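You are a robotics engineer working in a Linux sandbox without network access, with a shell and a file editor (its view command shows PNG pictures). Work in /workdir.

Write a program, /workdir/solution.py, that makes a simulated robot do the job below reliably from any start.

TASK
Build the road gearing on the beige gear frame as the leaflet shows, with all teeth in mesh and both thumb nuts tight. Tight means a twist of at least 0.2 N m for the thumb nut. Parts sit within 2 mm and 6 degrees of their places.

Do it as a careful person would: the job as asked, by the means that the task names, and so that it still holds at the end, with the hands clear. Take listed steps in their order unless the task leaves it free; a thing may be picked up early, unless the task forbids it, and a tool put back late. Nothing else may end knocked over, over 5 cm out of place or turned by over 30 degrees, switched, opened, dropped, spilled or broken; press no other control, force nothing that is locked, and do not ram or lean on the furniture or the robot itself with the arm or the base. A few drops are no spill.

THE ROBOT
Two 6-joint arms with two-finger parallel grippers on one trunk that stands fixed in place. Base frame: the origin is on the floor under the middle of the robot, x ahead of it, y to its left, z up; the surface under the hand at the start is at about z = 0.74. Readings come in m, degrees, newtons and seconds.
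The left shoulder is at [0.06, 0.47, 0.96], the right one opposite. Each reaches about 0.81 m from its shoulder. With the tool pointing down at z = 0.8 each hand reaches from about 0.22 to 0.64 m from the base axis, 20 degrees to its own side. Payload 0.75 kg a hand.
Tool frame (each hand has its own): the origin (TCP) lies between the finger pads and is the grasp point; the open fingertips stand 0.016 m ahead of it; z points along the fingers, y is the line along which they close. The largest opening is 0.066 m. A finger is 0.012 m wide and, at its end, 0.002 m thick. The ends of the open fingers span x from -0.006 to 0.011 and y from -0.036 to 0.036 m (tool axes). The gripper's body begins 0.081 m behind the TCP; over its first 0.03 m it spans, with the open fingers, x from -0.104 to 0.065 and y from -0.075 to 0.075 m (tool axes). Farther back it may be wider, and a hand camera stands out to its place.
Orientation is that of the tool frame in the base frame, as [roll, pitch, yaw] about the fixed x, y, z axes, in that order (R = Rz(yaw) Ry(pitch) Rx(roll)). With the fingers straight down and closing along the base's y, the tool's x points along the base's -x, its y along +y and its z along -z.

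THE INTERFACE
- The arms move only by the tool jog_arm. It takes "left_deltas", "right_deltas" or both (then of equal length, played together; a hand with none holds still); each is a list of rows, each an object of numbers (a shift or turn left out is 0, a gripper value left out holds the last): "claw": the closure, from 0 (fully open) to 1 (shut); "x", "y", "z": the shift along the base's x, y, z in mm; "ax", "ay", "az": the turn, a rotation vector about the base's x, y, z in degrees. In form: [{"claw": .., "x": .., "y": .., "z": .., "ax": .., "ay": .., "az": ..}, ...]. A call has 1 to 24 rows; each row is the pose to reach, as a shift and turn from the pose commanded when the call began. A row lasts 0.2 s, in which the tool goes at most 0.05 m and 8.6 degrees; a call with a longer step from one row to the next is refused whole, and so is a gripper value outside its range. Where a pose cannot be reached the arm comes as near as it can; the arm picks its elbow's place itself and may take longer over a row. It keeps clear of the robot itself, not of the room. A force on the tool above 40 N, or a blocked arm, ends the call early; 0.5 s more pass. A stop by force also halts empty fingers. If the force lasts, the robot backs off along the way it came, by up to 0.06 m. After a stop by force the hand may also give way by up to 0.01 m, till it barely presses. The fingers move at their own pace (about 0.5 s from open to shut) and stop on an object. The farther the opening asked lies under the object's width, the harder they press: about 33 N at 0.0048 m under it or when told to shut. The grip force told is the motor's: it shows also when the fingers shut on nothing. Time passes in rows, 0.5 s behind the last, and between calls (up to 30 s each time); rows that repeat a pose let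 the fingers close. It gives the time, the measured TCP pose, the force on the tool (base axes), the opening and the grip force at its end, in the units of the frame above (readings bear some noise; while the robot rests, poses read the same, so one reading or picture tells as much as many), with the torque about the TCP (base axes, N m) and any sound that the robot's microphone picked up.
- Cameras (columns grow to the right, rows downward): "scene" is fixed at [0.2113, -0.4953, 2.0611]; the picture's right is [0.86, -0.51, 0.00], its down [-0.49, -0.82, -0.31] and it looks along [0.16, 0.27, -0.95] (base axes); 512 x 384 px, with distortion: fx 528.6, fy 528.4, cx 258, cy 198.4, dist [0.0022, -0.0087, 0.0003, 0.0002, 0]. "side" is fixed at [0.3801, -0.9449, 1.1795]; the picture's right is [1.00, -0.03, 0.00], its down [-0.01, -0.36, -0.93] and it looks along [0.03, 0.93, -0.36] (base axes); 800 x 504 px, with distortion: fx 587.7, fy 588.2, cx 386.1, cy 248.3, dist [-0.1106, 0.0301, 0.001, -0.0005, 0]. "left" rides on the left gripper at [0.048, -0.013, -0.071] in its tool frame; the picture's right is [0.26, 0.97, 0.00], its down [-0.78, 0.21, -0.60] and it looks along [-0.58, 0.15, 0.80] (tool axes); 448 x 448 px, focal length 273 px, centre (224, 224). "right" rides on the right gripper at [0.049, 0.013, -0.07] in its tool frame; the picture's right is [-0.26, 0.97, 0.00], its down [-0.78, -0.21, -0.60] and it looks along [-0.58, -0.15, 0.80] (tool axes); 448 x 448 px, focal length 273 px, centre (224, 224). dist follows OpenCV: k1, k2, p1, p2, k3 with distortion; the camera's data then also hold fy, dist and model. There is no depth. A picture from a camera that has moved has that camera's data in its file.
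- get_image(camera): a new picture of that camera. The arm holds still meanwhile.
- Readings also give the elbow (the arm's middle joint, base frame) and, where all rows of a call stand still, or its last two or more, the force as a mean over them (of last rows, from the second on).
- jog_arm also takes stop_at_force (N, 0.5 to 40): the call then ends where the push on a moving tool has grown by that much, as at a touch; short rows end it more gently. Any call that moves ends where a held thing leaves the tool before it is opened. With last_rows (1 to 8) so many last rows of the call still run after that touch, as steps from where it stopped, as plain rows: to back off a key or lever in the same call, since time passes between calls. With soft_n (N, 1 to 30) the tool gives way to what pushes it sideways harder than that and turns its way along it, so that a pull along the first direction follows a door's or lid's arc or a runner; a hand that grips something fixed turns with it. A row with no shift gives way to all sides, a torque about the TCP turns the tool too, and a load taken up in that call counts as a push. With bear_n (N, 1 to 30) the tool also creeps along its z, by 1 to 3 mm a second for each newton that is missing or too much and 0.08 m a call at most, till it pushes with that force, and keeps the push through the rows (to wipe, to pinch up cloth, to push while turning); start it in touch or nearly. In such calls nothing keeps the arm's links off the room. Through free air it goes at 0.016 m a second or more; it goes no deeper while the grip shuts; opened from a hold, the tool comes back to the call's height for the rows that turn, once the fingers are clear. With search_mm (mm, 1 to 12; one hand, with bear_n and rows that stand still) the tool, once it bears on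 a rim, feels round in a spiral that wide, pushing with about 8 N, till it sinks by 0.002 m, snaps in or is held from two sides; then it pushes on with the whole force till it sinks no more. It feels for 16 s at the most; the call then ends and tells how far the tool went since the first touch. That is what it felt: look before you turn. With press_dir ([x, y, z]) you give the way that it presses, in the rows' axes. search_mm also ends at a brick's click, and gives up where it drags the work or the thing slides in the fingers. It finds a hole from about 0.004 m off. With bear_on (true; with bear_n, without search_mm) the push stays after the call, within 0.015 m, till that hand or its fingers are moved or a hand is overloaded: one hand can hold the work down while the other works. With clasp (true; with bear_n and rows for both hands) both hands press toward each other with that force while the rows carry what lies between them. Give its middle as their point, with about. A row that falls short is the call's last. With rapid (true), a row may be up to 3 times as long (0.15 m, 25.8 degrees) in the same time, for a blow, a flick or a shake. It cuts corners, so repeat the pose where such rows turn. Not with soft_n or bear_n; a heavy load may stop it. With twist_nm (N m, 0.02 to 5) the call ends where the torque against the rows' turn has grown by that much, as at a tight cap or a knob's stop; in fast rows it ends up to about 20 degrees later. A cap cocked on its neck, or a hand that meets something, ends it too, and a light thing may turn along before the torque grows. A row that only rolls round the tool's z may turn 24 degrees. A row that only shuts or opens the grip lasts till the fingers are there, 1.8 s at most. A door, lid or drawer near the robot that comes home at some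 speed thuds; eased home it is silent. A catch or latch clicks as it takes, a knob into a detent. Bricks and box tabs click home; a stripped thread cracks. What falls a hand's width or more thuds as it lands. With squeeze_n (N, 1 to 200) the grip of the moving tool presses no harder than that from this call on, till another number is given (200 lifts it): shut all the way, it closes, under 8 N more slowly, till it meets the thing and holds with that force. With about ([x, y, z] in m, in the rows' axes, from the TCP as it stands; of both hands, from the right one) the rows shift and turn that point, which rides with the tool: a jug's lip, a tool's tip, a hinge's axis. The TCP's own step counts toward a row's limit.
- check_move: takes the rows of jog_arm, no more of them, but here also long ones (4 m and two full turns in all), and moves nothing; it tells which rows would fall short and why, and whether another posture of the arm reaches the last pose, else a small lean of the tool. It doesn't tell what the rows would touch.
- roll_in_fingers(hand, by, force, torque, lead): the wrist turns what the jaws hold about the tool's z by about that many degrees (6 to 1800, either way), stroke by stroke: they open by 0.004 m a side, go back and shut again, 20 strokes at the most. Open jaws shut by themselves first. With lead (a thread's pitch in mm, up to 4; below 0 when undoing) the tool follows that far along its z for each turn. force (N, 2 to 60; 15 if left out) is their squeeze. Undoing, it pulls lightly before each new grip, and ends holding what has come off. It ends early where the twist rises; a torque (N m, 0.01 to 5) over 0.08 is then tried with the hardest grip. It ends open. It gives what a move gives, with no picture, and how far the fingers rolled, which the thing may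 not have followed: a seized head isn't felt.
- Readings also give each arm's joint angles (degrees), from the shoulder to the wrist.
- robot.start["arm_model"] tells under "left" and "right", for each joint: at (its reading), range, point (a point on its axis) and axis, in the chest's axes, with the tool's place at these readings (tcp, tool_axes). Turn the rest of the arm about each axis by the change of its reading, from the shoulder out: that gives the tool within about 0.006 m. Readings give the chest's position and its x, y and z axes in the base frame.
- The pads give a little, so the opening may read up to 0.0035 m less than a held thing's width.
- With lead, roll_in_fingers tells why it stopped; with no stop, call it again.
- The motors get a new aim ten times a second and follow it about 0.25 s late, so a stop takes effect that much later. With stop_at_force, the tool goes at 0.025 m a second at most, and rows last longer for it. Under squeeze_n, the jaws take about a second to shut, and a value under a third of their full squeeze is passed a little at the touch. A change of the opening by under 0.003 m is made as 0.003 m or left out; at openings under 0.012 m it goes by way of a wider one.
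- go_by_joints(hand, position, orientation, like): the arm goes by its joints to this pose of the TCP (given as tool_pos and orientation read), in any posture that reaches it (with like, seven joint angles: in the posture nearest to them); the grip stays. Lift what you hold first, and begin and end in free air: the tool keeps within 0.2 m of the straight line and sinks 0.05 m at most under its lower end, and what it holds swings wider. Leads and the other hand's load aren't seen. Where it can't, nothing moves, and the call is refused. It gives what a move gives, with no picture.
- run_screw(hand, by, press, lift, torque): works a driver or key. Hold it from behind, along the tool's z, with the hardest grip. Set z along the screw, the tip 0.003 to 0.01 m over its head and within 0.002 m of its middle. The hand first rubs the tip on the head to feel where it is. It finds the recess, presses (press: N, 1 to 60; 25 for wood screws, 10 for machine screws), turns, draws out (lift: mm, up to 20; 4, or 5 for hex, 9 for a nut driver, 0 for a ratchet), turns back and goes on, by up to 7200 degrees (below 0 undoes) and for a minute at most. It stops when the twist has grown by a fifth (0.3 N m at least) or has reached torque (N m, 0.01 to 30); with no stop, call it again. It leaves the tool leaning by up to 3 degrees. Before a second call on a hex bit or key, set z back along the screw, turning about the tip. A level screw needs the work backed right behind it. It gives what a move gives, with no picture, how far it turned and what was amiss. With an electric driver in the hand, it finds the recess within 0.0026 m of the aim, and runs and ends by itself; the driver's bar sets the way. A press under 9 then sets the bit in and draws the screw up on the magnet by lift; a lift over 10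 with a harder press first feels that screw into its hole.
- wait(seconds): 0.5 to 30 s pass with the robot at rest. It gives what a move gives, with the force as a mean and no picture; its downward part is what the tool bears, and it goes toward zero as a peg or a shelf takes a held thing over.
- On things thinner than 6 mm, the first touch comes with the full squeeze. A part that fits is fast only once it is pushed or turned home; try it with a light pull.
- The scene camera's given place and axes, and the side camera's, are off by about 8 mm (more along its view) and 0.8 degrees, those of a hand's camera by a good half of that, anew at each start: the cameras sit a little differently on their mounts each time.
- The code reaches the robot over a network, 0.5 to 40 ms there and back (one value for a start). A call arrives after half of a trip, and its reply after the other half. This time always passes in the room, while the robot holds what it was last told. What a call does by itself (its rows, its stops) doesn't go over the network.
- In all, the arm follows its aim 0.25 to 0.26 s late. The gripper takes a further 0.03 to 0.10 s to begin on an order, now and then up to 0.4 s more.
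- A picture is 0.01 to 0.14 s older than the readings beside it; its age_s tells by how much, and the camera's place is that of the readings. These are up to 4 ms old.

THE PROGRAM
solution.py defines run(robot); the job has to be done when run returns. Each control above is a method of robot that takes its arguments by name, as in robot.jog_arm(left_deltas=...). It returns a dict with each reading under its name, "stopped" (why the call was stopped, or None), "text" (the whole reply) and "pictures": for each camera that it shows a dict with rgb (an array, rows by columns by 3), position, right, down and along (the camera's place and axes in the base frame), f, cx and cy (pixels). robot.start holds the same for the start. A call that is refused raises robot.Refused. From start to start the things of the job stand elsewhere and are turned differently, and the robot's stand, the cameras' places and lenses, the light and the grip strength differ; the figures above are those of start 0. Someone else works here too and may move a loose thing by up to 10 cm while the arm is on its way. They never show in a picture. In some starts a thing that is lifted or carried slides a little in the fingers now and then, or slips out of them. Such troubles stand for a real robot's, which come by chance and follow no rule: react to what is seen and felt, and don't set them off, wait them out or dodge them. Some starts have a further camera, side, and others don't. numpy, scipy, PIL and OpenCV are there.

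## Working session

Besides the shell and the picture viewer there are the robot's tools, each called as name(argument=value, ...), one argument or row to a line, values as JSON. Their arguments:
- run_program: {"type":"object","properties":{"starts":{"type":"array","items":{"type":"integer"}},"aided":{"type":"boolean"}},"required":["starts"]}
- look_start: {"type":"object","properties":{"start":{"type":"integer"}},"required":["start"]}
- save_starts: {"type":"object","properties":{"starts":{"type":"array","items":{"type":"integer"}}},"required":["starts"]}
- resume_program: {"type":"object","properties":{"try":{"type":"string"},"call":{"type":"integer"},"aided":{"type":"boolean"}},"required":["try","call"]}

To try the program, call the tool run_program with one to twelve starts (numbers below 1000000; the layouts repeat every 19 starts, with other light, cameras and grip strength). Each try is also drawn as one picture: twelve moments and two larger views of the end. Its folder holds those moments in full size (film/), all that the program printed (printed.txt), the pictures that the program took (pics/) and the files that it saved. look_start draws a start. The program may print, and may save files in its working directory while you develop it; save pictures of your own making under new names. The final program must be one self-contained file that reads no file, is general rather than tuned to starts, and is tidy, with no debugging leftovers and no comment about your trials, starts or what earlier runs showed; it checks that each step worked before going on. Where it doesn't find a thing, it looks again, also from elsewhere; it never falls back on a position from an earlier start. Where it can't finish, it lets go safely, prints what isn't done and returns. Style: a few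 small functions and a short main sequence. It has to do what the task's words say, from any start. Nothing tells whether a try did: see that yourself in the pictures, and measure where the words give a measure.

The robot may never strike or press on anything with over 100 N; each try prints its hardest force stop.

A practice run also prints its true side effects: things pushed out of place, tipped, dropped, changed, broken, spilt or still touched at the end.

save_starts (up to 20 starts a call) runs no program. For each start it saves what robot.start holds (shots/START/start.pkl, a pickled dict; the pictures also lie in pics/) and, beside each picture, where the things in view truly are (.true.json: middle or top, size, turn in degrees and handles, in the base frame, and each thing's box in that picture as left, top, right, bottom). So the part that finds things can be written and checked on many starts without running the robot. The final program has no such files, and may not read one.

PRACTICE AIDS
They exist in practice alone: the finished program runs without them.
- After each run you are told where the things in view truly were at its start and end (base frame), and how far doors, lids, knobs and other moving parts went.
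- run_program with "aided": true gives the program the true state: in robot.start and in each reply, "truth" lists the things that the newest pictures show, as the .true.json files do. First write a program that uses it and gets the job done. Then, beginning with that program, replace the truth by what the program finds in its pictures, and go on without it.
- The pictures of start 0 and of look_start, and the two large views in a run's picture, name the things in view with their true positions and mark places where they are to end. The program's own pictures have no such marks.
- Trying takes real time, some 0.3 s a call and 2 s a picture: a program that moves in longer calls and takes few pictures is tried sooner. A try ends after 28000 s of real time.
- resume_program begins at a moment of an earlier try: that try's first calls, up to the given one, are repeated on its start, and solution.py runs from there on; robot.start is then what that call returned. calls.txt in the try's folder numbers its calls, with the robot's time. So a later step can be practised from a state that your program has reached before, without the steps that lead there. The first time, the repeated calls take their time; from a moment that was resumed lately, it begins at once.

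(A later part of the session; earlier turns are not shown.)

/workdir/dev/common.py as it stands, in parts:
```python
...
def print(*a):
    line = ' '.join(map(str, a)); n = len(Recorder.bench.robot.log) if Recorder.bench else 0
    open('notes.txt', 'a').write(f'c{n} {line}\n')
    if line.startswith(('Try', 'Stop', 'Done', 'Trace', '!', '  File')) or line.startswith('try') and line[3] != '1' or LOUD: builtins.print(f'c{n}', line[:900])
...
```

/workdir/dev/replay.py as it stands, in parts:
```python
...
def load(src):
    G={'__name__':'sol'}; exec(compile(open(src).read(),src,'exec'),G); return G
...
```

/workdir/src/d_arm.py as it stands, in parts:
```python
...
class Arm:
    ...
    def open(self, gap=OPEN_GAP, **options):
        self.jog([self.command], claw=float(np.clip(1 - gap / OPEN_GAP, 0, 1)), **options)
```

```bash
cd /workdir && cat src/i_grips.py src/j_handling.py src/k_fitting.py src/l_nuts.py src/m_steps.py src/z_main.py
```

```text
# ---------------------------------------------------------------- choosing a grip

# The width that the fingers close on, and how far above the part's underside the fingertips end.
GRIPS = {"crank pinion": (20.8, 18), "idler gear": (20.8, 18), "double gear": (18.5, 28), "shaft spacer": (21.9, 3.5),
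         "final wheel": (25.6, 11.5), "bridge bar": (21.9, -4), "thumb nut": (26.5, 3.5)}
TILTS = np.array([0, 8, 16, 22, 27, 32, 36, 40]) * DEG
SWINGS = np.arange(-90, 91, 15) * DEG
# The arm and tilt to carry a part with, where on it to grip, and the hand's azimuth at both ends.
Plan = namedtuple("Plan", "effort arm tilt along taking putting")


def holding(thing, place, azimuth, tilt):
    """The tool's pose that grips the part above this point of its underside."""
    pad = 3.8 + 6 * np.sin(tilt)
    height = max(GRIPS[thing.name][1], TABLE + 1.5 - place[2]) + (8.7 - pad) * np.sin(tilt)
    return leaning(place + height * UP, azimuth, tilt) @ pose((-pad, 0, -16))


def effort(arm, tool, gap, obstacles, rise):
    """How awkward it is to bring the hand straight down to this pose; infinite if it cannot be done."""
    low = arm.joints(tool)
    high = None if low is None else arm.joints(shifted(tool, rise * UP), low)
    if high is None:
        return np.inf
    cost = sum(3 * np.exp(-arm.margin(q) / (4 * DEG)) + 3 * np.exp((15 * DEG - q[2]) / (12 * DEG)) for q in (low, high))
    for points, spare in ((finger_points(gap), 0), (HAND_POINTS, 6)):
        points = carry(tool, points)
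        cost += sum(4 * np.exp((spare - clearance(points, [obstacle])) / 2.5) for obstacle in obstacles)
    return cost + 0.1 * (low[3] ** 2 + low[5] ** 2)


def easiest(arm, thing, place, tilt, azimuths, spare, rise, obstacles):
    """The least effort with which the arm can hold the part at this place, and the azimuth for it."""
    gap = GRIPS[thing.name][0] + spare
    return min((effort(arm, holding(thing, place, azimuth, tilt), gap, obstacles, rise), azimuth) for azimuth in azimuths)


def plan_carry(bench, thing, goal, rise):
    """The easiest way to take a lying part to this pose; for a round part the pose's turn is free."""
    obstacles, plans = bench.obstacles([thing]), []
    if thing is bench.bar:
        holds = [(along, side) for along in (-36, -24, -12, 0, 12, 24, 36) for side in (-np.pi / 2, np.pi / 2)]
    else:
        holds = [(0, None)]
    for arm, tilt, (along, side) in product(bench.arms, TILTS, holds):
        ends = []
        for end, spare, height in ((thing.pose, 18, 65), (goal, 11, rise)):
            place = carry(end, np.array([0, along, 0]))
            azimuths = bearing(arm, place) + SWINGS if side is None else [yaw_of(end) + side]
            ends.append(easiest(arm, thing, place, tilt, azimuths, spare, height, obstacles))
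            if ends[-1][0] == np.inf:
                break
        else:
            cost = ends[0][0] + ends[1][0] + (along / 25) ** 2 + 2 * (tilt - 15 * DEG) ** 2
            plans.append(Plan(cost, arm, tilt, along, ends[0][1], ends[1][1]))
    return min(plans, key=lambda plan: plan.effort, default=Plan(np.inf, *[None] * 5))


def free_spot(bench, thing):
    """A pose on bare table that both arms reach."""
    obstacles, hull = bench.obstacles([thing, "table", "stand"]), hull_points(thing.shape)[::2] * (1, 1, 0)
    spots = [upright((x, y, TABLE)) for x in range(300, 460, 15) for y in range(-150, 160, 15)]
    return max(spots, key=lambda spot: min(clearance(carry(spot, hull), obstacles), 45)
               - 0.15 * norm(spot[:2, 3] - (350, 0)))


# ---------------------------------------------------------------- picking up and letting go

def inspect(bench, arm, thing):
    """Looks at a lying part from near by, from another side if need be."""
    for distance, swing in ((170, 0), (220, 30), (260, -30)):
        if go_to_view(bench, arm, thing.pose[:3, 3] + 10 * UP, distance, swing, 10, 22) and bench.look(arm, thing)[0]:
            return
    raise Trouble(f"the {thing.name} is not where the scene camera showed it")


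def grasp(arm, thing, **options):
    """Shuts the fingers on a part, which comes to lie midway between them."""
    arm.open(0, **options)
    if abs(arm.gap + 1 - GRIPS[thing.name][0]) > 2.5:
        raise Trouble(f"the fingers did not get hold of the {thing.name}")
    thing.hand_to(arm, six((1.2, 1.2, 0.5), 1.5))
    arm.held, thing.state = thing, "held"


def pick(bench, thing, plan):
    """Takes a lying part up."""
    def grip(rise):
        place = carry(thing.pose, np.array([0, plan.along, 0])) + rise * UP
        across = wrap(yaw_of(thing.pose) + np.pi / 2 - plan.taking, np.pi) if thing is bench.bar else 0
        return holding(thing, place, plan.taking + across, plan.tilt)
    arm = plan.arm
    travel(bench, arm, arm.reach(grip(65)))
    arm.open(GRIPS[thing.name][0] + 18)
    for rise in (30, 0):
        if not bench.look(arm, thing)[0]:
            raise Trouble(f"the {thing.name} is no longer where it was")
        arm.move(grip(rise), 10)
    if not bench.look(arm, thing)[0]:
        raise Trouble(f"the {thing.name} is no longer where it was")
    if norm(difference(grip(0), arm.pose)[:3]) > 2:
        arm.move(grip(0))
    grasp(arm, thing)
    bench.look(arm, thing)
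    arm.move(shifted(arm.pose, 45 * UP), 12)


def check_held(bench, arm, slide, *others):
    """Measures anew how the part sits in the fingers, in which it may have slid, and fits these others too."""
    thing, view = arm.held, View(arm)
    if abs(arm.gap + 1 - GRIPS[thing.name][0]) > 2.5:
        raise Trouble(f"the {thing.name} has left the fingers")
    for wider in (1, 4):
        bench.belief.loosen(thing.own, wider * six(slide, 2 * slide))
        if track(view, thing, bench.known()):
            return [track(view, other, bench.known()) for other in others]
    raise Trouble(f"the {thing.name} is not to be seen in the fingers")


def lower(arm, goal, push=13):
    """Takes the held part down until it stays this far behind the hand's aim; goal gives the pose for a height."""
    aim = height(arm.held)
    while height(arm.held) - aim < push - 2:
        aim = max(min(aim, height(arm.held)) - 5, height(arm.held) - push)
        arm.move(goal(aim), 4)


def height(thing):
    return thing.pose[2, 3] - TABLE


def let_go(arm, holder, state):
    """Stops pushing, opens the fingers a little and leaves the part to its new holder."""
    thing = arm.held
    arm.move(arm.pose)
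    thing.hand_to(holder, six((0.5, 0.5, 0.7), (1.5, 1.5, 2)))
    arm.held, thing.state = None, state
    arm.open(GRIPS[thing.name][0] + 11)


def turn_for(arm, azimuth):
    """The held part's turn at which the hand has this azimuth."""
    return yaw_of(arm.held.pose) + wrap(azimuth - yaw_of(arm.pose) - np.pi)


def put_down(bench, arm, spot, yaw):
    """Sets the held part on the table."""
    def goal(z):
        return upright(spot[:3, 3] + z * UP, yaw) @ inv(arm.held.local)
    travel(bench, arm, arm.reach(goal(45)))
    check_held(bench, arm, 1.5)
    arm.move(goal(6), 10)
    lower(arm, goal, 7)
    let_go(arm, None, "lying")
    arm.move(shifted(arm.pose, 55 * UP), 12)


# ---------------------------------------------------------------- putting parts on the frame

# Where along the row of shafts a part goes, how high it comes to rest, the height of the tip that
# it has to pass, and the gear that it meshes with: its name, its teeth, the part's, their top.
Seat = namedtuple("Seat", "name y z tip mate aim", defaults=[None, 1.5])
BAR_SEAT, NUT_SEAT, THREAD_TOP = 67.0, 75.0, 81.0
SEATS = (Seat("crank pinion", SHAFTS[0], SEAT, TIPS[0]),
         Seat("idler gear", SHAFTS[1], SEAT, TIPS[1], ("crank pinion", 14, 20, SEAT + 9.6)),
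         Seat("double gear", SHAFTS[2], SEAT, TIPS[2], ("idler gear", 20, 28, SEAT + 9.6)),
         Seat("shaft spacer", SHAFTS[3], SEAT, TIPS[3]),
         Seat("final wheel", SHAFTS[3], SEAT + 14, TIPS[3], ("double gear", 12, 34, SEAT + 24.5)),
         Seat("bridge bar", 0.0, BAR_SEAT, STUD_TOP, aim=0.9),
         Seat("thumb nut", SHAFTS[0], THREAD_TOP, STUD_TOP, aim=0.9),
         Seat("thumb nut", SHAFTS[3], THREAD_TOP, STUD_TOP, aim=0.9))


def over(bench, seat, z, yaw=0.0):
    """The upright pose at this height on a seat's axis."""
    return upright(carry(bench.frame.pose, np.array([0, seat.y, z])), yaw)


def fitting_turn(bench, seat, yaw):
    """The turn nearest to this one at which the part fits: its holes over the pins, its teeth between its mate's."""
    row = yaw_of(bench.frame.pose)
    if seat.name == "bridge bar":
        return row
    if not seat.mate:
        return yaw
    name, theirs, ours, _ = seat.mate
    mate = bench.named(name, "fitted")[0]
    return yaw + wrap(theirs * (row - np.pi / 2 - yaw_of(mate.pose)) + ours * (row + np.pi / 2 - yaw) - np.pi) / ours


def put_on(bench, arm, seat, yaw):
    """Slides the held part down to its seat. Where it catches it is lifted and tried a little differently."""
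    thing, aside, twist = arm.held, np.zeros(3), 0.0
    guides = [bench.frame] + (bench.named(seat.mate[0], "fitted") if seat.mate else [])

    def goal(z):
        return shifted(over(bench, seat, z, fitting_turn(bench, seat, yaw) + twist), aside) @ inv(thing.local)
    travel(bench, arm, arm.reach(goal(seat.tip + 30)))
    check_held(bench, arm, 1.5, *guides)
    for attempt in range(1, 13):
        if height(thing) > seat.tip - 4:
            arm.move(goal(seat.tip + 10), 10)
            check_held(bench, arm, 0.5, *guides)
            for _ in range(2):
                arm.settle(goal(seat.tip + 3), seat.aim)
                check_held(bench, arm, 0.3, *guides)
                if norm(difference(goal(0), arm.pose)[:2]) < seat.aim + 0.3:
                    break
        else:
            arm.move(goal(height(thing) + 3), 4)
        lower(arm, goal)
        check_held(bench, arm, 0.7, bench.frame)
        note('try%d' % attempt, arm, thing, over(bench, seat, seat.z))
        if height(thing) < seat.z + 2:
            return
        if seat.mate and abs(height(thing) - seat.mate[3]) < 2.5:
            twist += (-1) ** attempt * attempt / seat.mate[2]
        else:
            aside = min(attempt, 4) * 0.4 * heading(2.4 * attempt)
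    raise Trouble(f"the {thing.name} does not go down to its seat")


def leave_on(bench, arm, seat):
    """Lets go of a part on its seat, draws the hand up and checks that the part sits there."""
    thing = arm.held
    let_go(arm, bench.frame, "fitted")
    arm.move(shifted(arm.pose, max(STUD_TOP + 15 - seat.z - GRIPS[seat.name][1], 30) * UP), 10)
    bench.look(arm, bench.frame, thing)


# ---------------------------------------------------------------- the thumb nuts

# The arm and tilt to turn a nut with, and the azimuths between which the hand swings.
Strokes = namedtuple("Strokes", "merit arm tilt start end")


def plan_strokes(bench, nut, seat):
    """The arm and tilt that leave the hand the widest swing about the stud."""
    obstacles, plans = bench.obstacles([nut]), []
    place, gap = over(bench, seat, NUT_SEAT)[:3, 3], GRIPS[nut.name][0] + 11
    for arm, tilt in product(bench.arms, TILTS):
        azimuths = bearing(arm, place) + np.arange(-75, 76, 7.5) * DEG
        easy = [effort(arm, holding(nut, place, azimuth, tilt), gap, obstacles, 12) < 3 for azimuth in azimuths]
        plans += [Strokes(azimuths[last] - azimuths[first] - tilt, arm, tilt, azimuths[last], azimuths[first])
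                  for first, last in np.ndindex(len(easy), len(easy)) if first < last and all(easy[first:last + 1])]
    if not plans:
        raise Trouble("no hand has room to turn the thumb nut")
    return max(plans, key=lambda plan: plan.merit)


def swing(arm, nut, place, tilt, start, end, pace):
    """Turns the hand about the upright line through this place; gives the torque about it at the end."""
    path = [arm.q]
    for azimuth in np.linspace(start, end, int(abs(end - start) / (10 * DEG)) + 2)[1:]:
        path.append(arm.reach(holding(nut, place, azimuth, tilt), path[-1]))
    arm.follow(path[1:], pace)
    return arm.reply[arm.side + "_torque"][2]


def tighten(bench, seat):
    """Runs a nut down its stud, stroke by stroke, until it bears on the bar and resists the hardest grip."""
    def place(rise=0):
        return over(bench, seat, max(height(nut), NUT_SEAT) + rise)[:3, 3]
    nut = min(bench.named(seat.name, "fitted"), key=lambda thing: abs(thing.local[1, 3] - seat.y))
    _, arm, tilt, start, end = plan_strokes(bench, nut, seat)
    bring_in(bench, arm)
    travel(bench, arm, arm.reach(holding(nut, place(25), start, tilt)))
    arm.open(GRIPS[nut.name][0] + 11)
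    bench.look(arm, bench.frame, nut)
    arm.move(holding(nut, place(), start, tilt), 10)
    free, hard = [], 0
    for stroke in range(int(9 * 2 * np.pi / (start - end)) + 4):
        arm.open(0)
        seated = height(nut) < NUT_SEAT + 1
        stops = np.linspace(start, end, int((start - end) / (15 * DEG)) + 2 if seated else 2)
        for pair in zip(stops, stops[1:]):
            torque = swing(arm, nut, place(-1), tilt, *pair, 30)
            if not seated:
                free.append(torque)
            hard += seated and torque > 0.3
            note("s%d a%.0f" % (stroke, pair[1] / DEG), arm, nut, over(bench, seat, NUT_SEAT))
            if hard >= 4:
                break
        arm.move(arm.pose)
        arm.open(GRIPS[nut.name][0] + 11)
        if hard >= 4:
            arm.move(shifted(arm.pose, 40 * UP))
            return
        swing(arm, nut, place(), tilt, pair[1], start, 40)
        bench.belief.loosen(nut.own, six((0.05, 0.05, 0.5), 0.1))
        bench.look(arm, bench.frame, nut)
    raise Trouble("the thumb nut does not come tight")


# ---------------------------------------------------------------- the steps

def locate(bench, name):
    """The lying parts of this name, as the scene camera shows them with the arms out of its way."""
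    for _ in range(3):
        for arm in bench.arms:
            park(bench, arm)
        bench.survey()
        if bench.named(name, "lying"):
            return bench.named(name, "lying")
    raise Trouble(f"the {name} is nowhere to be seen")


def take(bench, thing, plan):
    bring_in(bench, plan.arm)
    inspect(bench, plan.arm, thing)
    pick(bench, thing, plan)


def fetch(bench, seat):
    """Picks up the part for a seat, first moving it to a free spot if that makes it easier; gives the plan."""
    for may_relay in (True, False):
        things = locate(bench, seat.name)
        goal = over(bench, seat, seat.z, yaw_of(bench.frame.pose))
        plan, thing = min(((plan_carry(bench, thing, goal, seat.tip + 30 - seat.z), thing) for thing in things),
                          key=lambda pair: pair[0].effort)
        if may_relay and plan.effort > 7:
            spot = free_spot(bench, thing)
            relay = plan_carry(bench, thing, spot, 55)
            if relay.effort < plan.effort - 3:
                take(bench, thing, relay)
                put_down(bench, relay.arm, spot, turn_for(relay.arm, relay.putting))
                continue
        if plan.effort == np.inf:
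            raise Trouble(f"no arm can take the {seat.name} to its place")
        take(bench, thing, plan)
        return plan


def mount(bench, seat):
    plan = fetch(bench, seat)
    thing = plan.arm.held
    print(seat.name, plan.arm.side, '%.1f' % plan.effort, plan.along, np.degrees([plan.tilt, plan.taking, plan.putting]), '%.0fs' % plan.arm.reply['clock'])
    put_on(bench, plan.arm, seat, turn_for(plan.arm, plan.putting))
    leave_on(bench, plan.arm, seat)
    note('left', plan.arm, thing, over(bench, seat, seat.z))


def back_off(bench, arm):
    """After a trouble: sets down what the hand still holds and lifts the hand clear."""
    thing = arm.held
    if thing and abs(arm.gap + 1 - GRIPS[thing.name][0]) < 2.5:
        arm.move(shifted(arm.pose, max(STUD_TOP + 15 - height(thing), 0) * UP), 6)
        spot = free_spot(bench, thing)
        put_down(bench, arm, spot, yaw_of(thing.pose))
        return
    if thing:
        thing.hand_to(None, six(1, 1))
        arm.held, thing.state = None, "unseen"
    if arm.gap < 30:
        arm.open(arm.gap + 10)
    if arm.pose[2, 3] < TABLE + 130:
        arm.move(shifted(arm.pose, 50 * UP), 10)


def persist(bench, action, *details):
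    """Tries a step several times, backing off after each trouble."""
    for _ in range(5):
        try:
            return action(bench, *details)
        except Trouble as trouble:
            print("Trying again:", trouble)
            for arm in bench.arms:
                back_off(bench, arm)
    raise Trouble("it failed five times")


def run(robot):
    bench = Bench(robot)
    steps = [(mount, seat) for seat in SEATS] + [(tighten, seat) for seat in SEATS[-2:]]
    try:
        while steps:
            persist(bench, *steps[0])
            steps.pop(0)
        print("Done: the gearing is built and both thumb nuts are tight.")
    except Trouble as trouble:
        print(f"Stopped, as {trouble}. Not done:", ", ".join(f"{action.__name__} the {seat.name}" for action, seat in steps))
    for arm in bench.arms:
        park(bench, arm)
```

```bash
cd /workdir && cat dev/common.py dev/rec.py dev/lg.py dev/sv.py dev/im.py dev/x12.py dev/x11.py dev/off.py; ls; ls tries 2>/dev/null | tail -15
```

```text
np.set_printoptions(precision=1, suppress=True, linewidth=200)
def truth(arm, thing):
    p = thing.pose[:3, 3]
    c = [t for t in arm.reply.get('truth') or [] if t['name'] == thing.name]
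    if not c: return ''
    t = min(c, key=lambda t: norm(1000 * np.array(t['centre']) - p))
    return 'T %d,%d,%d y%d t%d' % (*(1000 * np.array(t['centre'][:2])).round(), round(1000 * t['foot_top_z'][0]) - 740, t['yaw'], t['tilt'])
def say(tag, arm, thing, ref):
    if tag[0] == 's' and tag[1].isdigit() and arm.reply[arm.side + '_torque'][2] < 0.2: return
    d = difference(thing.pose, ref) / six(1, 1); r = arm.reply
    print(f'{tag:6s}', '%.1f,%.1f,%.1f r%.1f,%.1f' % tuple(d[:5]), 'F%.0f,%.0f,%.0f' % tuple(r[arm.side + '_contact_force']), 'M%.2f' % r[arm.side + '_torque'][2], 'g%.1f' % arm.gap, truth(arm, thing),
          *[l for l in r['text'].split('\n') if not l.startswith(('left', 'right', 'chest', 'clock'))])
def restore(robot, run=None, call=None):
    import pickle, io
    class U(pickle.Unpickler):
        def persistent_load(s, k): return robot if k == 'robot' else globals()[k]
    f = io.BytesIO(pickle.load(open(f'/workdir/runs/{run}/states.pkl', 'rb'))[call]) if run else open('/workdir/dev/state.pkl', 'rb')
    Recorder.bench = U(f).load(); return Recorder.bench
def azimuth_of(arm): return yaw_of(arm.pose) + np.pi
import builtins
_lines = []
def print(*a):
    line = ' '.join(map(str, a)); n = len(Recorder.bench.robot.log) if Recorder.bench else 0
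    open('notes.txt', 'a').write(f'c{n} {line}\n')
    if line.startswith(('Try', 'Stop', 'Done', 'Trace', '!', '  File')) or line.startswith('try') and line[3] != '1' or LOUD: builtins.print(f'c{n}', line[:900])
LOUD = False
note = say


# ================= development only
import pickle, traceback, time, io, zlib
class Recorder:
    bench = None
    def __init__(s, robot): s._r, s.start, s.Refused, s.log, s.states = robot, robot.start, robot.Refused, [], {}
    def keep(s):
        class P(pickle.Pickler):
            def persistent_id(_, o):
                if o is s: return 'robot'
                if isinstance(o, type) and o.__module__ == __name__: return o.__name__
        if Recorder.bench is not None:
            f = io.BytesIO(); P(f).dump(Recorder.bench); s.states[len(s.log)] = f.getvalue()
    def __getattr__(s, name):
        def call(**kw):
            if name == 'get_image' and kw['camera'] == 'scene' or name == 'jog_arm' and 'claw' in (kw.get('left_deltas') or kw.get('right_deltas'))[0] and len(s.log) > max(s.states, default=0) + 8: s.keep()
            try: r = getattr(s._r, name)(**kw)
            except s.Refused as e:
                s.log.append((name, kw, ('refused', str(e)))); raise
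            c = {k: v for k, v in r.items() if k != 'pictures'}
            c['pictures'] = {k: dict(p, rgb=cv2.imencode('.png', p['rgb'])[1]) for k, p in (r.get('pictures') or {}).items()}
            s.log.append((name, kw, c)); return r
        return call
_run, _init = run, Bench.__init__
def _init2(s, robot): _init(s, robot); Recorder.bench = s
Bench.__init__ = _init2
_views, _track, _refine, _last, _vinit = [], track, refine, [], View.__init__
def _vinit2(s, arm):
    _vinit(s, arm); s.rec = dict(call=len(arm.robot.log), side=arm.side, gap=arm.gap, tool=arm.tool(), lens=arm.lens.local, fits=[]); _views.append(s.rec)
View.__init__ = _vinit2
def refine(*a):
    _last.append(_refine(*a)); return _last[-1]
def track(view, thing, things, *a):
    before = inv(view.arm.lens.pose) @ thing.pose; del _last[:]
    others = [(o.shape, inv(o.pose) @ thing.pose) for o in things]
    ok = _track(view, thing, things, *a); f = max(_last, key=lambda r: r[0]) if _last else (0, before)
    at = view.project(f[1], open_edges(view, thing, f[1], others))[0]
    view.rec['fits'].append(dict(name=thing.name, ok=ok, merit=f[0], at=np.float32(at[view.usable[view.cells(at)]]), shift=as_six(inv(before) @ f[1]), pose=thing.pose))
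    return ok
def run(robot):
    rec = Recorder(robot)
    try: _run(rec)
    except Exception: print("! " + traceback.format_exc()[-800:])
    pickle.dump((robot.start, rec.log), open('log.pkl', 'wb')); pickle.dump(rec.states, open('states.pkl', 'wb'))
    pickle.dump(_views, open('views.pkl', 'wb'))
"""lg.py RUN first last: the calls of a run"""
import sys; sys.path.insert(0,'/workdir/dev')
from replay import *
run=find(sys.argv[1]); _,L=pickle.load(open(run+'/log.pkl','rb'))
a,b=int(sys.argv[2]),int(sys.argv[3]); names=sys.argv[4:]
for i,(n,k,r) in enumerate(L[a-1:b],a):
    if isinstance(r,tuple): print(i,n,r); continue
    tr=' '.join('%s %d,%d,%d y%d t%d'%(t['name'].split()[-1],*np.round(1000*np.array(t['centre'][:2])),round(1000*t['foot_top_z'][0]-740),t['yaw'],t['tilt']) for t in r.get('truth') or [] if any(x in t['name'] for x in names))
    if n=='get_image': print(i,'img',k['camera'],tr); continue
    s=k.get('hand') or ('left' if 'left_deltas' in k else 'right'); rows=k.get(s+'_deltas',[{}])
    print(i,n[:3],s[0],'%.0fs'%r['clock'],'n%d'%len(rows),'claw%.2f'%rows[0]['claw'] if 'claw' in rows[0] else '','%d,%d,%d'%tuple(np.round(1000*np.array(r[s+'_tool_pos'])-[0,0,740])),'F%.0f,%.0f,%.0f'%tuple(r[s+'_contact_force']),'M%.2f'%r[s+'_torque'][2],'g%.1f/%.0f'%(1000*r[s+'_finger_gap'],r[s+'_gripper_force']),tr,(r['stopped'] or '')[:70],*[l for l in r['text'].split('\n') if not l.startswith(('left', 'right', 'chest', 'clock','stopped'))])
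"""sv.py RUN scale ncols [crop=x0,y0,x1,y1] [plain] call...: draws the fits of these picture calls; sv.py RUN t a b: lists them"""
import sys; sys.path.insert(0,'/workdir/dev')
from replay import *
import types
run=find(sys.argv[1]); V={v['call']:types.SimpleNamespace(**v) for v in pickle.load(open(run+'/views.pkl','rb'))}
if sys.argv[2] in 'tf':
    for c,v in V.items():
        if int(sys.argv[3])<=c<=int(sys.argv[4]) and (sys.argv[2]=='t' or not all(f['ok'] for f in v.fits)): print(c,v.side[0],' | '.join(f"{f['name'].split()[-1][:4]}{'' if f['ok'] else ' FAIL'} {f['merit']:.2f} n{len(f['at'])} d{np.linalg.norm(f['shift'][:3]):.1f}/{np.degrees(np.linalg.norm(f['shift'][3:])):.1f}" for f in v.fits))
    sys.exit()
L=pickle.load(open(run+'/log.pkl','rb'))[1]; idx=[];crop=None;dots=True
for s in sys.argv[4:]:
    if s.startswith('crop='): crop=list(map(int,s[5:].split(',')))
    elif s=='plain': dots=False
    elif '-' in s: a,b=map(int,s.split('-')); idx+=[c for c in V if a<=c<=b]
    else: idx.append(int(s))
for c in idx: V[c].rgb=cv2.imdecode(L[c-1][2]['pictures'][V[c].side]['rgb'],1)
mont([draw(V[k],'',float(sys.argv[2]),crop,dots) for k in idx],int(sys.argv[3]))
"""im.py RUN scale ncols [crop=] call...: pictures of these calls"""
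import sys; sys.path.insert(0,'/workdir/dev')
from replay import *
_,L=pickle.load(open(find(sys.argv[1])+'/log.pkl','rb')); sc=float(sys.argv[2]); out=[]; crop=None
for s in sys.argv[4:]:
    if s.startswith('crop='): crop=list(map(int,s[5:].split(','))); continue
    for c,p in L[int(s)-1][2]['pictures'].items():
        im=cv2.imdecode(p['rgb'],1); im=im[::-1,::-1] if c in('left','right') else im
        if crop: im=im[crop[1]:crop[3],crop[0]:crop[2]]
        im=cv2.resize(im.copy(),None,fx=sc,fy=sc,interpolation=cv2.INTER_CUBIC); cv2.putText(im,s,(3,14),0,.5,(0,255,0)); out.append(im)
H,W=max(i.shape[0] for i in out),max(i.shape[1] for i in out)
mont([np.pad(i,((0,H-i.shape[0]),(0,W-i.shape[1]),(0,0))) for i in out],int(sys.argv[3]))
def run(robot):
    bench = Bench(robot)
    steps = [(mount, seat) for seat in SEATS]
    try:
        while steps:
            persist(bench, *steps[0])
            steps.pop(0)
        print("Done: the gearing is built and both thumb nuts are tight.")
    except Trouble as trouble:
        print(f"Stopped, as {trouble}. Not done:", ", ".join(f"{action.__name__} the {seat.name}" for action, seat in steps))
    for arm in bench.arms:
        park(bench, arm)
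def run(robot):
    bench = restore(robot, '023_start8', 786); arm = bench.arms[1]; seat = SEATS[7]
    nut = min(bench.named(seat.name, "fitted"), key=lambda thing: abs(thing.local[1, 3] - seat.y))
    place = over(bench, seat, NUT_SEAT)[:3, 3]; b = bearing(arm, place)
    def theta():
        t = min([t for t in arm.reply['truth'] if t['name'] == 'thumb nut'], key=lambda t: t['centre'][1])
        return 159.5 - t['yaw'] % 360
    def turn(tilt, a, e, rate, dz=0, **kw):
        path = [arm.q]; n = int(np.ceil(abs(e - a) / rate))
        for az in np.linspace(a, e, n + 1)[1:]: path.append(arm.reach(holding(nut, place + dz * UP, b + az * DEG, tilt * DEG), path[-1]))
        cmds = [arm.chain(q + arm.lead(q, q - p))[0] for p, q in zip(path, path[1:])]
        for f in range(0, len(cmds), 24):
            rows = [dict(zip(("x", "y", "z", "ax", "ay", "az"), np.round(difference(c, arm.command) / six(1, 1), 4).tolist())) for c in cmds[f:f + 24]]
            arm.read(robot.jog_arm(right_deltas=rows, **kw)); arm.command = cmds[f:f + 24][-1]
            if arm.reply['stopped']: print(arm.reply['stopped']); arm.command = arm.chain(arm.q)[0]; return
    def go(tilt, a, dz=0):
        arm.move(arm.pose); arm.open(37.5); arm.move(shifted(arm.pose, 20 * UP))
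        travel(bench, arm, arm.reach(holding(nut, place + 20 * UP, b + a * DEG, tilt * DEG))); bench.look(arm, bench.frame, nut)
        arm.move(holding(nut, place + dz * UP, b + a * DEG, tilt * DEG), 8); arm.move(arm.pose)
    def test(name, tilt, rate, dz=0, n=4, sq=19, **kw):
        out = []; go(tilt, 45, dz)
        for i in range(n):
            arm.open(0, squeeze_n=sq); g = arm.reply['right_gripper_force']; turn(tilt, 45, -45, rate, dz, **kw); out.append('%.1f' % theta())
            arm.move(arm.pose); arm.open(37.5)
            if i < n - 1: turn(tilt, -45, 45, 7, dz)
        for i in range(3):
            arm.open(0, squeeze_n=200); turn(tilt, -45, -5, 7, dz)
            if theta() < 0: break
            arm.move(arm.pose); arm.open(37.5); turn(tilt, -5, -45, 7, dz)
        print(name, 'grip %.0f' % g, *out, 'undone %.1f' % theta())
    test('low t8', 8, 8, -2)
    test('vslow t32', 32, 0.6, n=2)
    test('slow t32', 32, 2, n=14)
"""Offline bench for a layout, from the saved true places."""
import pickle,json,time,glob,sys
exec(''.join(open(f).read() for f in sorted(glob.glob('/workdir/src/[a-y]_*.py'))))
np.set_printoptions(precision=1, suppress=True, linewidth=200)
class R:
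    def __init__(s,n): s.start=pickle.load(open(f'/workdir/shots/{n}/start.pkl','rb'))
def make(n):
    r=R(n); b=Bench(r); pic=r.start['pictures']['scene']
    tr=json.load(open(f'/workdir/shots/{n}/pics/000_scene.true.json'))['things']
    for cam in ('side','left','right'):
        try: more=json.load(open(f'/workdir/shots/{n}/pics/000_{cam}.true.json'))['things']
        except Exception: continue
        tr+=[m for m in more if not any(m['name']==t['name'] and norm(np.subtract(m['centre'],t['centre']))<0.005 for t in tr)]
    col,h,sizes,turns=LOOKS['frame']; sc,p,yaw=best_patch(top_view(pic,h),col,sizes,turns,np.zeros_like(GRID_X))
    b.note(b.frame,p,yaw,pic)
    fx=min((506,556,606),key=lambda x:abs(x-p[0]))
    b.frame.anchor=upright((fx,b.frame.pose[1,3],TABLE))
    lf=[t for t in tr if t['name']=='leaflet']
    used=[]
    for t in b.things[1:]:
        c=[x for x in tr if x['name']==t.name and x not in used]
        if not c: print('missing',n,t.name); continue
        c=c[0]; used.append(c)
        yaw=c['yaw']*DEG
        if t is b.bar: yaw=wrap(yaw+np.pi/2,np.pi)
        b.note(t,1000*np.array(c['centre'][:2]),yaw,pic); t.state='lying'
    return b,sc
if __name__=='__main__':
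    for n in map(int,sys.argv[1:]):
        b,sc=make(n); print(f'== {n} frame',b.frame.pose[:2,3],'%.2f'%sc,'leaflet',b.fixtures['leaflet'][1][:2,3]-b.frame.pose[:2,3],round(yaw_of(b.fixtures['leaflet'][1])/DEG))
        for seat in SEATS:
            t0=time.time(); things=b.named(seat.name,'lying')
            if not things: continue
            goal=over(b,seat,seat.z,yaw_of(b.frame.pose))
            plan,thing=min(((plan_carry(b,t,goal,seat.tip+30-seat.z),t) for t in things),key=lambda p:p[0].effort)
            def show(p): return 'inf' if p.effort==np.inf else f'{p.effort:.1f} {p.arm.side[0]} t{p.tilt/DEG:.0f} al{p.along} {p.taking/DEG:.0f}>{p.putting/DEG:.0f}'
            out=f'{seat.name:13s} {thing.pose[0,3]:.0f},{thing.pose[1,3]:.0f} '+show(plan)
            if plan.effort>7:
                spot=free_spot(b,thing); relay=plan_carry(b,thing,spot,55); out+=f' | relay to {spot[:2,3]} '+show(relay)
                if relay.effort<np.inf:
                    thing.set(shifted(spot,0*UP),six(0,0)); out+=' then '+show(plan_carry(b,thing,goal,seat.tip+30-seat.z))
            thing.set(pose((0,seat.y,seat.z)),six(0,0),b.frame); thing.state='fitted'
            if seat.name=='thumb nut':
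                for arm in b.arms:
                    try: out+=f' strokes {arm.side[0]} '+str(np.degrees(plan_strokes(b,arm,thing,seat)))
                    except Trouble: pass
            print(out,f'{time.time()-t0:.0f}s',flush=True)
__pycache__
dev
pics
runs
shots
solution.py
src
start0
v
```

```bash
cd /workdir && python dev/sv.py 029_start5 t 262 312; echo; python dev/sv.py 029_start10 t 248 290; echo; python dev/sv.py 029_start14 t 20 50
```

```text
262 r bar FAIL 0.40 n97 d17.3/0.7
264 r bar 0.60 n114 d14.1/1.1
267 r bar FAIL 0.32 n79 d4.2/0.4
275 r bar 0.47 n93 d13.6/0.9
278 r bar FAIL 0.26 n81 d2.7/0.5
285 r bar 0.46 n95 d15.1/0.8
288 r bar FAIL 0.29 n81 d2.7/0.9
295 r bar 0.47 n92 d11.1/0.6
298 r bar FAIL 0.27 n81 d1.4/0.5
305 r bar 0.52 n94 d12.4/0.4
308 r bar FAIL 0.29 n81 d2.8/0.7

248 l bar 0.59 n88 d11.0/0.4
251 l bar FAIL 0.29 n70 d3.6/0.3
259 l bar 0.60 n92 d6.6/0.7
262 l bar FAIL 0.27 n72 d1.9/0.3
270 l bar 0.60 n89 d4.2/0.8
273 l bar FAIL 0.29 n69 d1.3/0.2
281 l bar 0.60 n90 d10.1/0.6
284 l bar FAIL 0.30 n70 d3.8/0.3

20 l fram 0.76 n252 d0.4/0.1
22 l pini 0.50 n129 d3.1/16.9
25 l pini FAIL 0.40 n99 d1.6/0.9
31 l pini 0.51 n127 d1.7/8.6
34 l pini 0.42 n106 d0.9/2.3
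36 l pini FAIL 0.42 n127 d0.9/0.8
42 l pini 0.53 n128 d1.1/8.9
45 l pini 0.44 n106 d0.6/1.1
47 l pini FAIL 0.36 n127 d0.8/1.3
```

```bash
cd /workdir && python dev/sv.py 029_start5 1.2 3 262 264 267 && cp v/a.png v/b.png && python dev/sv.py 029_start10 1.2 3 248 251 && cp v/a.png v/c.png && python dev/sv.py 029_start14 2.5 3 crop=130,130,330,330 22 25 36 && python -c "
import cv2,numpy as np
ims=[cv2.imread(f'v/{n}.png') for n in 'bca']
W=max(i.shape[1] for i in ims)
cv2.imwrite('v/a.png',np.vstack([np.pad(i,((0,0),(0,W-i.shape[1]),(0,0))) for i in ims]))"
```

```text
(no output)
```

View /workdir/v/a.png

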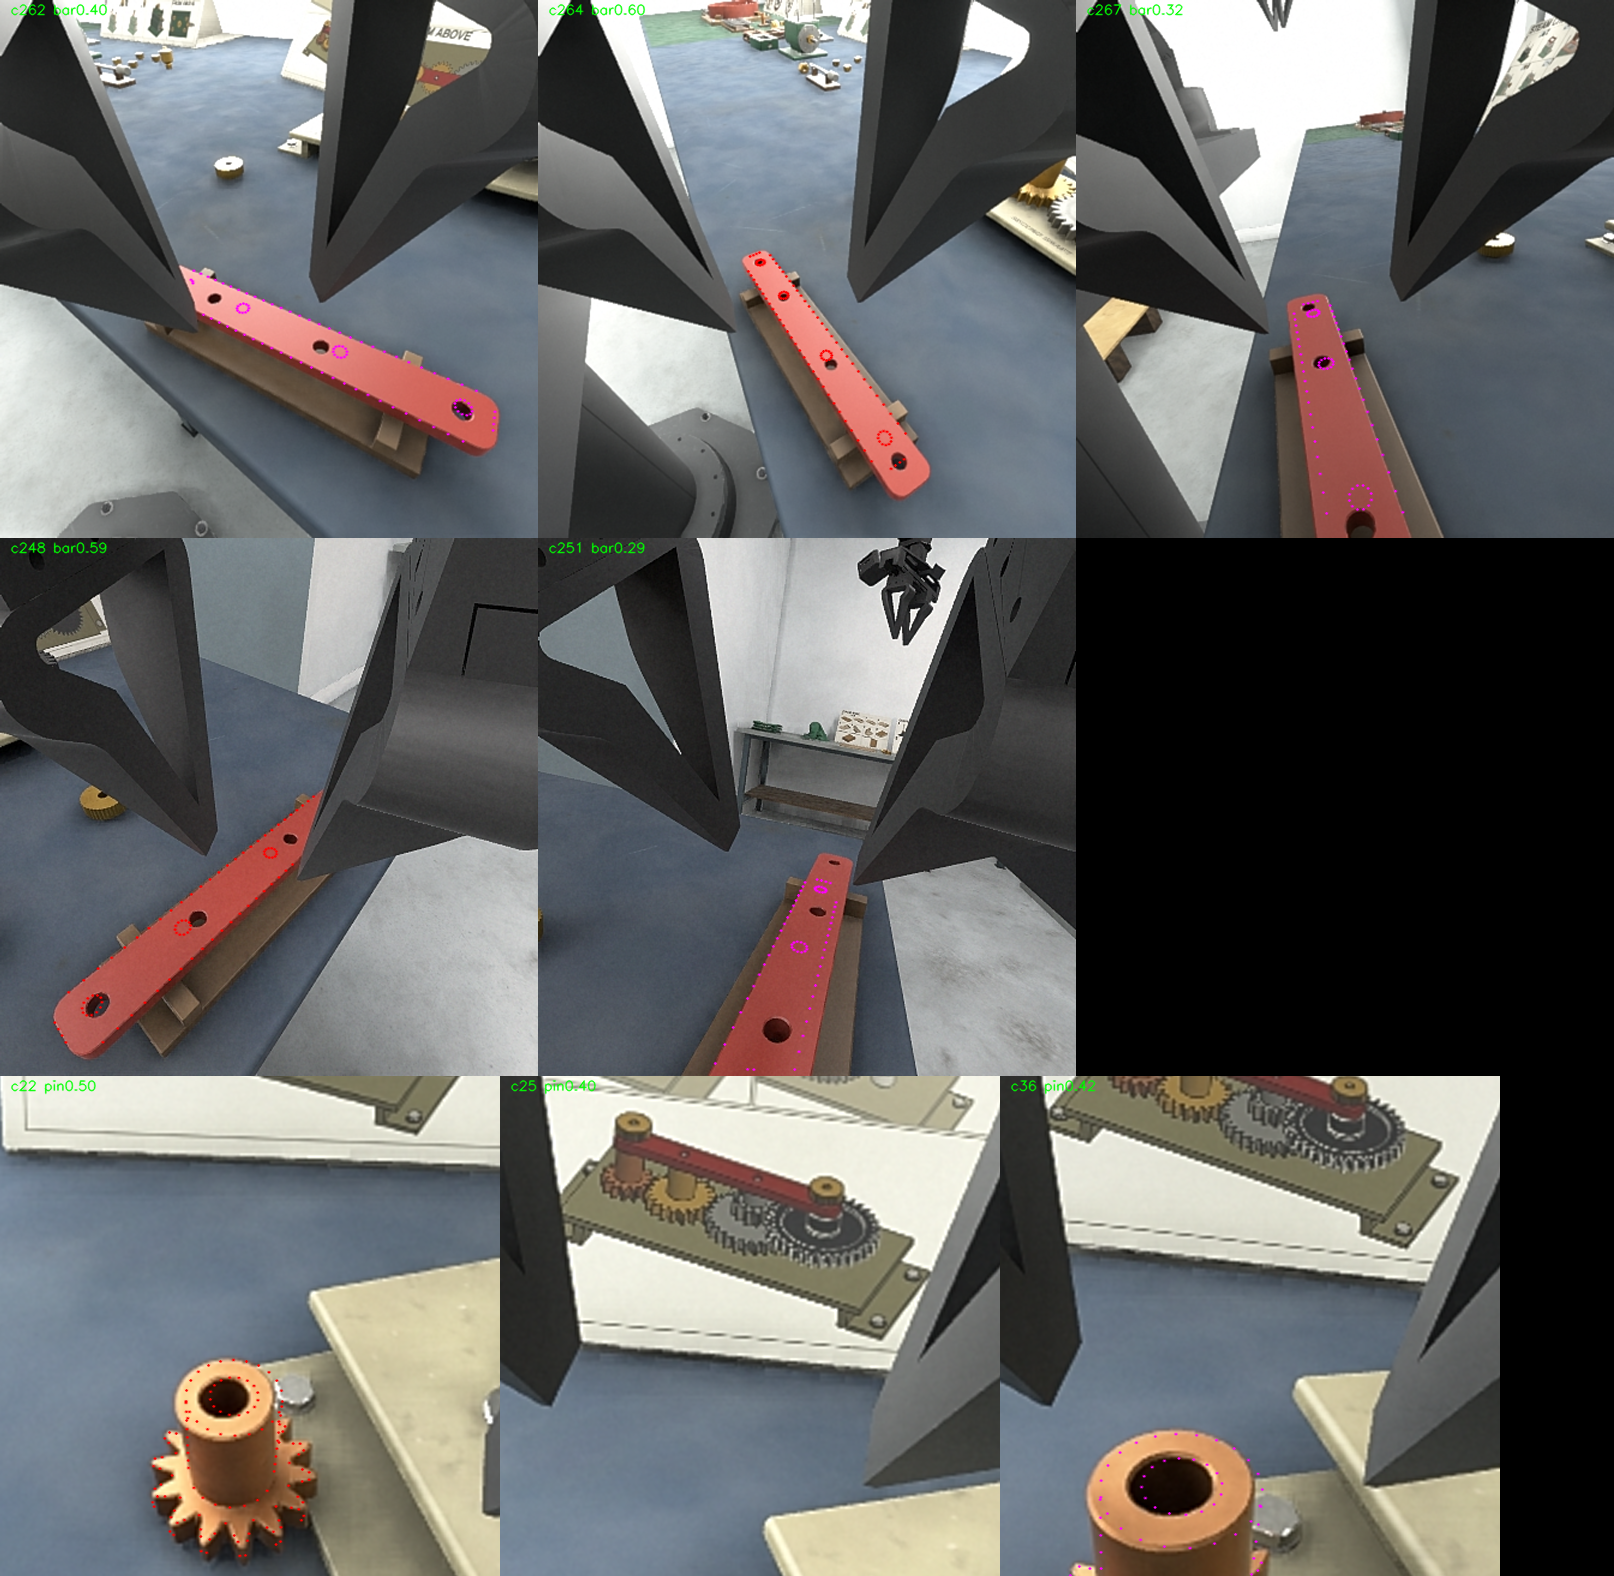

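```bash
cd /workdir && grep -h "^c3[0-3]\|^c29" runs/029_start14/notes.txt; python dev/sv.py 029_start14 t 295 326; python dev/lg.py 029_start14 303 326 bar; python - <<'E'
import json,glob
for n in range(19):
    try: tr=json.load(open(f'/workdir/shots/{n}/pics/000_scene.true.json'))['things']
    except Exception as e: print(n,e); continue
    print(n,[(round(t['yaw']),) for t in tr if t['name']=='bridge bar'],end='; ')
print([ (t['name'],t['size']) for t in tr])
E
```

```text
c290 bridge bar left 3.6 24 [  40.  -106.3  -89.9] 447s
c310 try1   4.1,2.5,7.8 r0.0,2.0 F-18,16,15 M0.21 g21.8 T 556,11,67 y-90 t0
c315 try2   2.9,2.6,7.4 r4.0,0.1 F-10,11,12 M0.47 g21.8 T 556,11,67 y-91 t1
c320 try3   4.8,2.5,7.4 r-1.0,0.7 F-10,12,11 M0.15 g21.8 T 556,11,67 y-90 t1
c325 Trying again: the bridge bar is not to be seen in the fingers
c327 Stopped, as the left arm was stopped: stopped in row 6 (left hand): the arm was blocked; the commanded pose is now the measured one. Not done: mount the bridge bar, mount the thumb nut, mount the thumb nut
c328 ! Traceback (most recent call last):
299 l bar FAIL 0.24 n83 d0.2/1.9 | bar 0.65 n75 d5.3/10.4 | fram 0.79 n26 d1.5/0.3
304 l bar FAIL 0.34 n79 d0.5/0.5 | bar 0.98 n59 d4.5/3.2 | fram 0.85 n31 d0.3/0.3
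310 l bar 0.57 n80 d5.1/3.6 | fram 0.81 n34 d1.6/0.4
315 l bar 0.68 n29 d0.5/5.3 | fram FAIL 0.34 n68 d0.5/0.1
320 l bar 1.00 n29 d1.5/1.9 | fram 0.57 n70 d2.0/0.8
325 l bar FAIL 0.00 n2 d0.1/0.4 | bar FAIL 0.00 n3 d0.6/0.0
303 jog l 471s n8  561,50,110 F3,-0,-0 M0.00 g21.8/33 bar 555,11,66 y-90 t9 rest 320,-113,0 y-107 t0 
304 img left bar 555,11,66 y-90 t9 rest 320,-113,0 y-107 t0
305 jog l 473s n7  562,52,99 F1,-0,-0 M-0.02 g21.8/34 bar 556,12,66 y-90 t4 rest 320,-113,0 y-107 t0 
306 jog l 474s n3  562,52,91 F-6,4,2 M-0.04 g21.8/33 bar 556,12,67 y-90 t1 rest 320,-113,0 y-107 t0 
307 jog l 476s n3  563,52,91 F-13,11,8 M0.26 g21.8/33 bar 556,11,67 y-90 t1 rest 320,-113,0 y-107 t0 
308 jog l 477s n4  563,52,91 F-12,12,12 M0.19 g21.8/32 bar 556,11,67 y-90 t0 rest 320,-113,0 y-107 t0 
309 jog l 478s n5  563,52,91 F-18,16,15 M0.21 g21.8/33 bar 556,11,67 y-90 t0 rest 320,-113,0 y-107 t0 
310 img left bar 556,11,67 y-90 t0 rest 320,-113,0 y-107 t0
311 jog l 480s n5  562,53,91 F9,-5,-3 M0.39 g21.8/33 bar 556,12,67 y-91 t1 rest 320,-113,0 y-107 t0 
312 jog l 482s n3  562,52,91 F-7,6,6 M0.47 g21.8/33 bar 556,11,67 y-91 t1 rest 320,-113,0 y-107 t0 
313 jog l 483s n4  563,52,91 F-13,12,10 M0.49 g21.8/33 bar 556,11,67 y-91 t1 rest 320,-113,0 y-107 t0 
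314 jog l 484s n5  563,52,91 F-10,11,12 M0.47 g21.8/33 bar 556,11,67 y-91 t1 rest 320,-113,0 y-107 t0 
315 img left bar 556,11,67 y-91 t1 rest 320,-113,0 y-107 t0
316 jog l 487s n7  563,53,91 F4,-2,-3 M0.23 g21.8/33 bar 556,11,67 y-90 t2 rest 320,-113,0 y-107 t0 
317 jog l 488s n3  564,53,91 F-9,10,8 M0.25 g21.8/33 bar 556,11,67 y-90 t2 rest 320,-113,0 y-107 t0 
318 jog l 489s n4  564,53,91 F-14,14,11 M0.28 g21.8/33 bar 556,11,67 y-90 t1 rest 320,-113,0 y-107 t0 
319 jog l 491s n5  564,53,91 F-10,12,11 M0.15 g21.8/33 bar 556,11,67 y-90 t1 rest 320,-113,0 y-107 t0 
320 img left bar 556,11,67 y-90 t1 rest 320,-113,0 y-107 t0
321 jog l 493s n5  563,53,94 F-1,0,-3 M0.41 g21.8/33 bar 556,12,67 y-90 t2 rest 320,-113,0 y-107 t0 
322 jog l 494s n3  564,53,91 F-1,2,4 M0.44 g21.8/33 bar 556,12,67 y-91 t1 rest 320,-113,0 y-107 t0 
323 jog l 495s n3  564,53,91 F-12,10,8 M0.48 g22.1/33 bar 556,11,67 y-91 t1 rest 320,-113,0 y-107 t0 
324 jog l 496s n5  564,53,91 F-4,6,13 M0.31 g21.8/33 bar 556,11,67 y-91 t1 rest 320,-113,0 y-107 t0 
325 img left bar 556,11,67 y-91 t1 rest 320,-113,0 y-107 t0
326 jog l 499s n7  563,52,113 F10,-8,-6 M0.47 g21.8/33 bar 556,11,66 y-90 t11 rest 320,-113,0 y-107 t0 
0 [(-82,)]; 1 [(-90,)]; 2 [(-108,)]; 3 [(-97,)]; 4 [(-90,)]; 5 [(-82,)]; 6 [(-70,)]; 7 [(-113,)]; 8 [(-90,)]; 9 [(-108,)]; 10 [(-94,)]; 11 [(-81,)]; 12 [(-118,)]; 13 [(-102,)]; 14 [(-107,)]; 15 [(-101,)]; 16 [(-90,)]; 17 [(-89,)]; 18 [(-83,)]; [('crank pinion', [0.04, 0.039, 0.038]), ('idler gear', [0.055, 0.055, 0.038]), ('double gear', [0.075, 0.075, 0.038]), ('shaft spacer', [0.022, 0.022, 0.014]), ('final wheel', [0.09, 0.09, 0.024]), ('bridge bar', [0.185, 0.022, 0.008]), ('thumb nut', [0.027, 0.027, 0.013]), ('thumb nut', [0.027, 0.027, 0.013]), ('bar rest', [0.15, 0.045, 0.018])]
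```

```bash
cd /workdir && python dev/sv.py 029_start14 t 276 298; python dev/lg.py 029_start14 283 303 "bridge"; python dev/sv.py 029_start14 1.1 3 288-310 315
```

```text
279 l bar 0.94 n87 d2.6/0.4
282 l bar 0.84 n74 d1.5/0.6
284 l bar 0.88 n89 d0.5/0.3
286 l bar 0.85 n106 d0.8/0.2
289 l bar 0.81 n80 d0.5/0.7
292 l bar 0.84 n80 d0.1/0.1 | fram 0.92 n17 d0.1/0.1
294 l bar 0.85 n80 d0.1/0.0 | fram 0.97 n15 d0.1/0.0
283 jog l 441s n5  335,-83,66 F-2,4,1 M0.00 g39.4/0 bar 320,-113,18 y-107 t0 
284 img left bar 320,-113,18 y-107 t0
285 jog l 443s n5  336,-84,37 F-2,1,2 M-0.02 g39.4/0 bar 320,-113,18 y-107 t0 
286 img left bar 320,-113,18 y-107 t0
287 jog l 444s n2  334,-82,36 F4,-5,-3 M0.08 g39.4/0 bar 320,-113,18 y-107 t0 
288 jog l 445s n1 claw1.00 334,-82,36 F4,-5,-0 M-0.06 g21.4/33 bar 319,-113,18 y-107 t0 
289 img left bar 319,-113,18 y-107 t0
290 jog l 447s n5  330,-77,71 F1,-0,-5 M0.00 g21.4/33 bar 316,-108,51 y-107 t1 
291 jog l 450s n12  558,50,132 F-3,2,-2 M-0.05 g21.4/33 bar 556,15,112 y-90 t1 
292 img left bar 556,15,112 y-90 t1
293 jog l 452s n3  558,49,112 F0,0,-1 M-0.03 g21.4/33 bar 555,14,93 y-90 t0 
294 img left bar 555,14,93 y-90 t0
295 jog l 454s n8  558,48,107 F1,0,-0 M-0.03 g21.4/33 bar 555,13,89 y-90 t0 
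296 jog l 457s n8  558,46,107 F2,-0,-1 M0.08 g21.4/33 bar 555,12,88 y-90 t1 
297 jog l 459s n8  556,46,110 F1,-1,-1 M0.02 g21.4/33 bar 554,11,72 y-89 t10 
298 jog l 461s n8  557,45,109 F-0,1,-0 M-0.02 g21.8/33 bar 554,11,68 y-89 t11 
299 img left bar 554,11,68 y-89 t11
300 jog l 464s n12  559,48,105 F2,-1,-2 M0.05 g21.8/33 bar 554,11,67 y-89 t8 
301 jog l 467s n8  559,47,108 F2,-2,-2 M0.14 g21.8/34 bar 554,11,66 y-89 t10 
302 jog l 469s n8  559,47,108 F2,-2,-2 M0.15 g21.8/34 bar 554,11,66 y-89 t10 
303 jog l 471s n8  561,50,110 F3,-0,-0 M0.00 g21.8/33 bar 555,11,66 y-90 t9 
```

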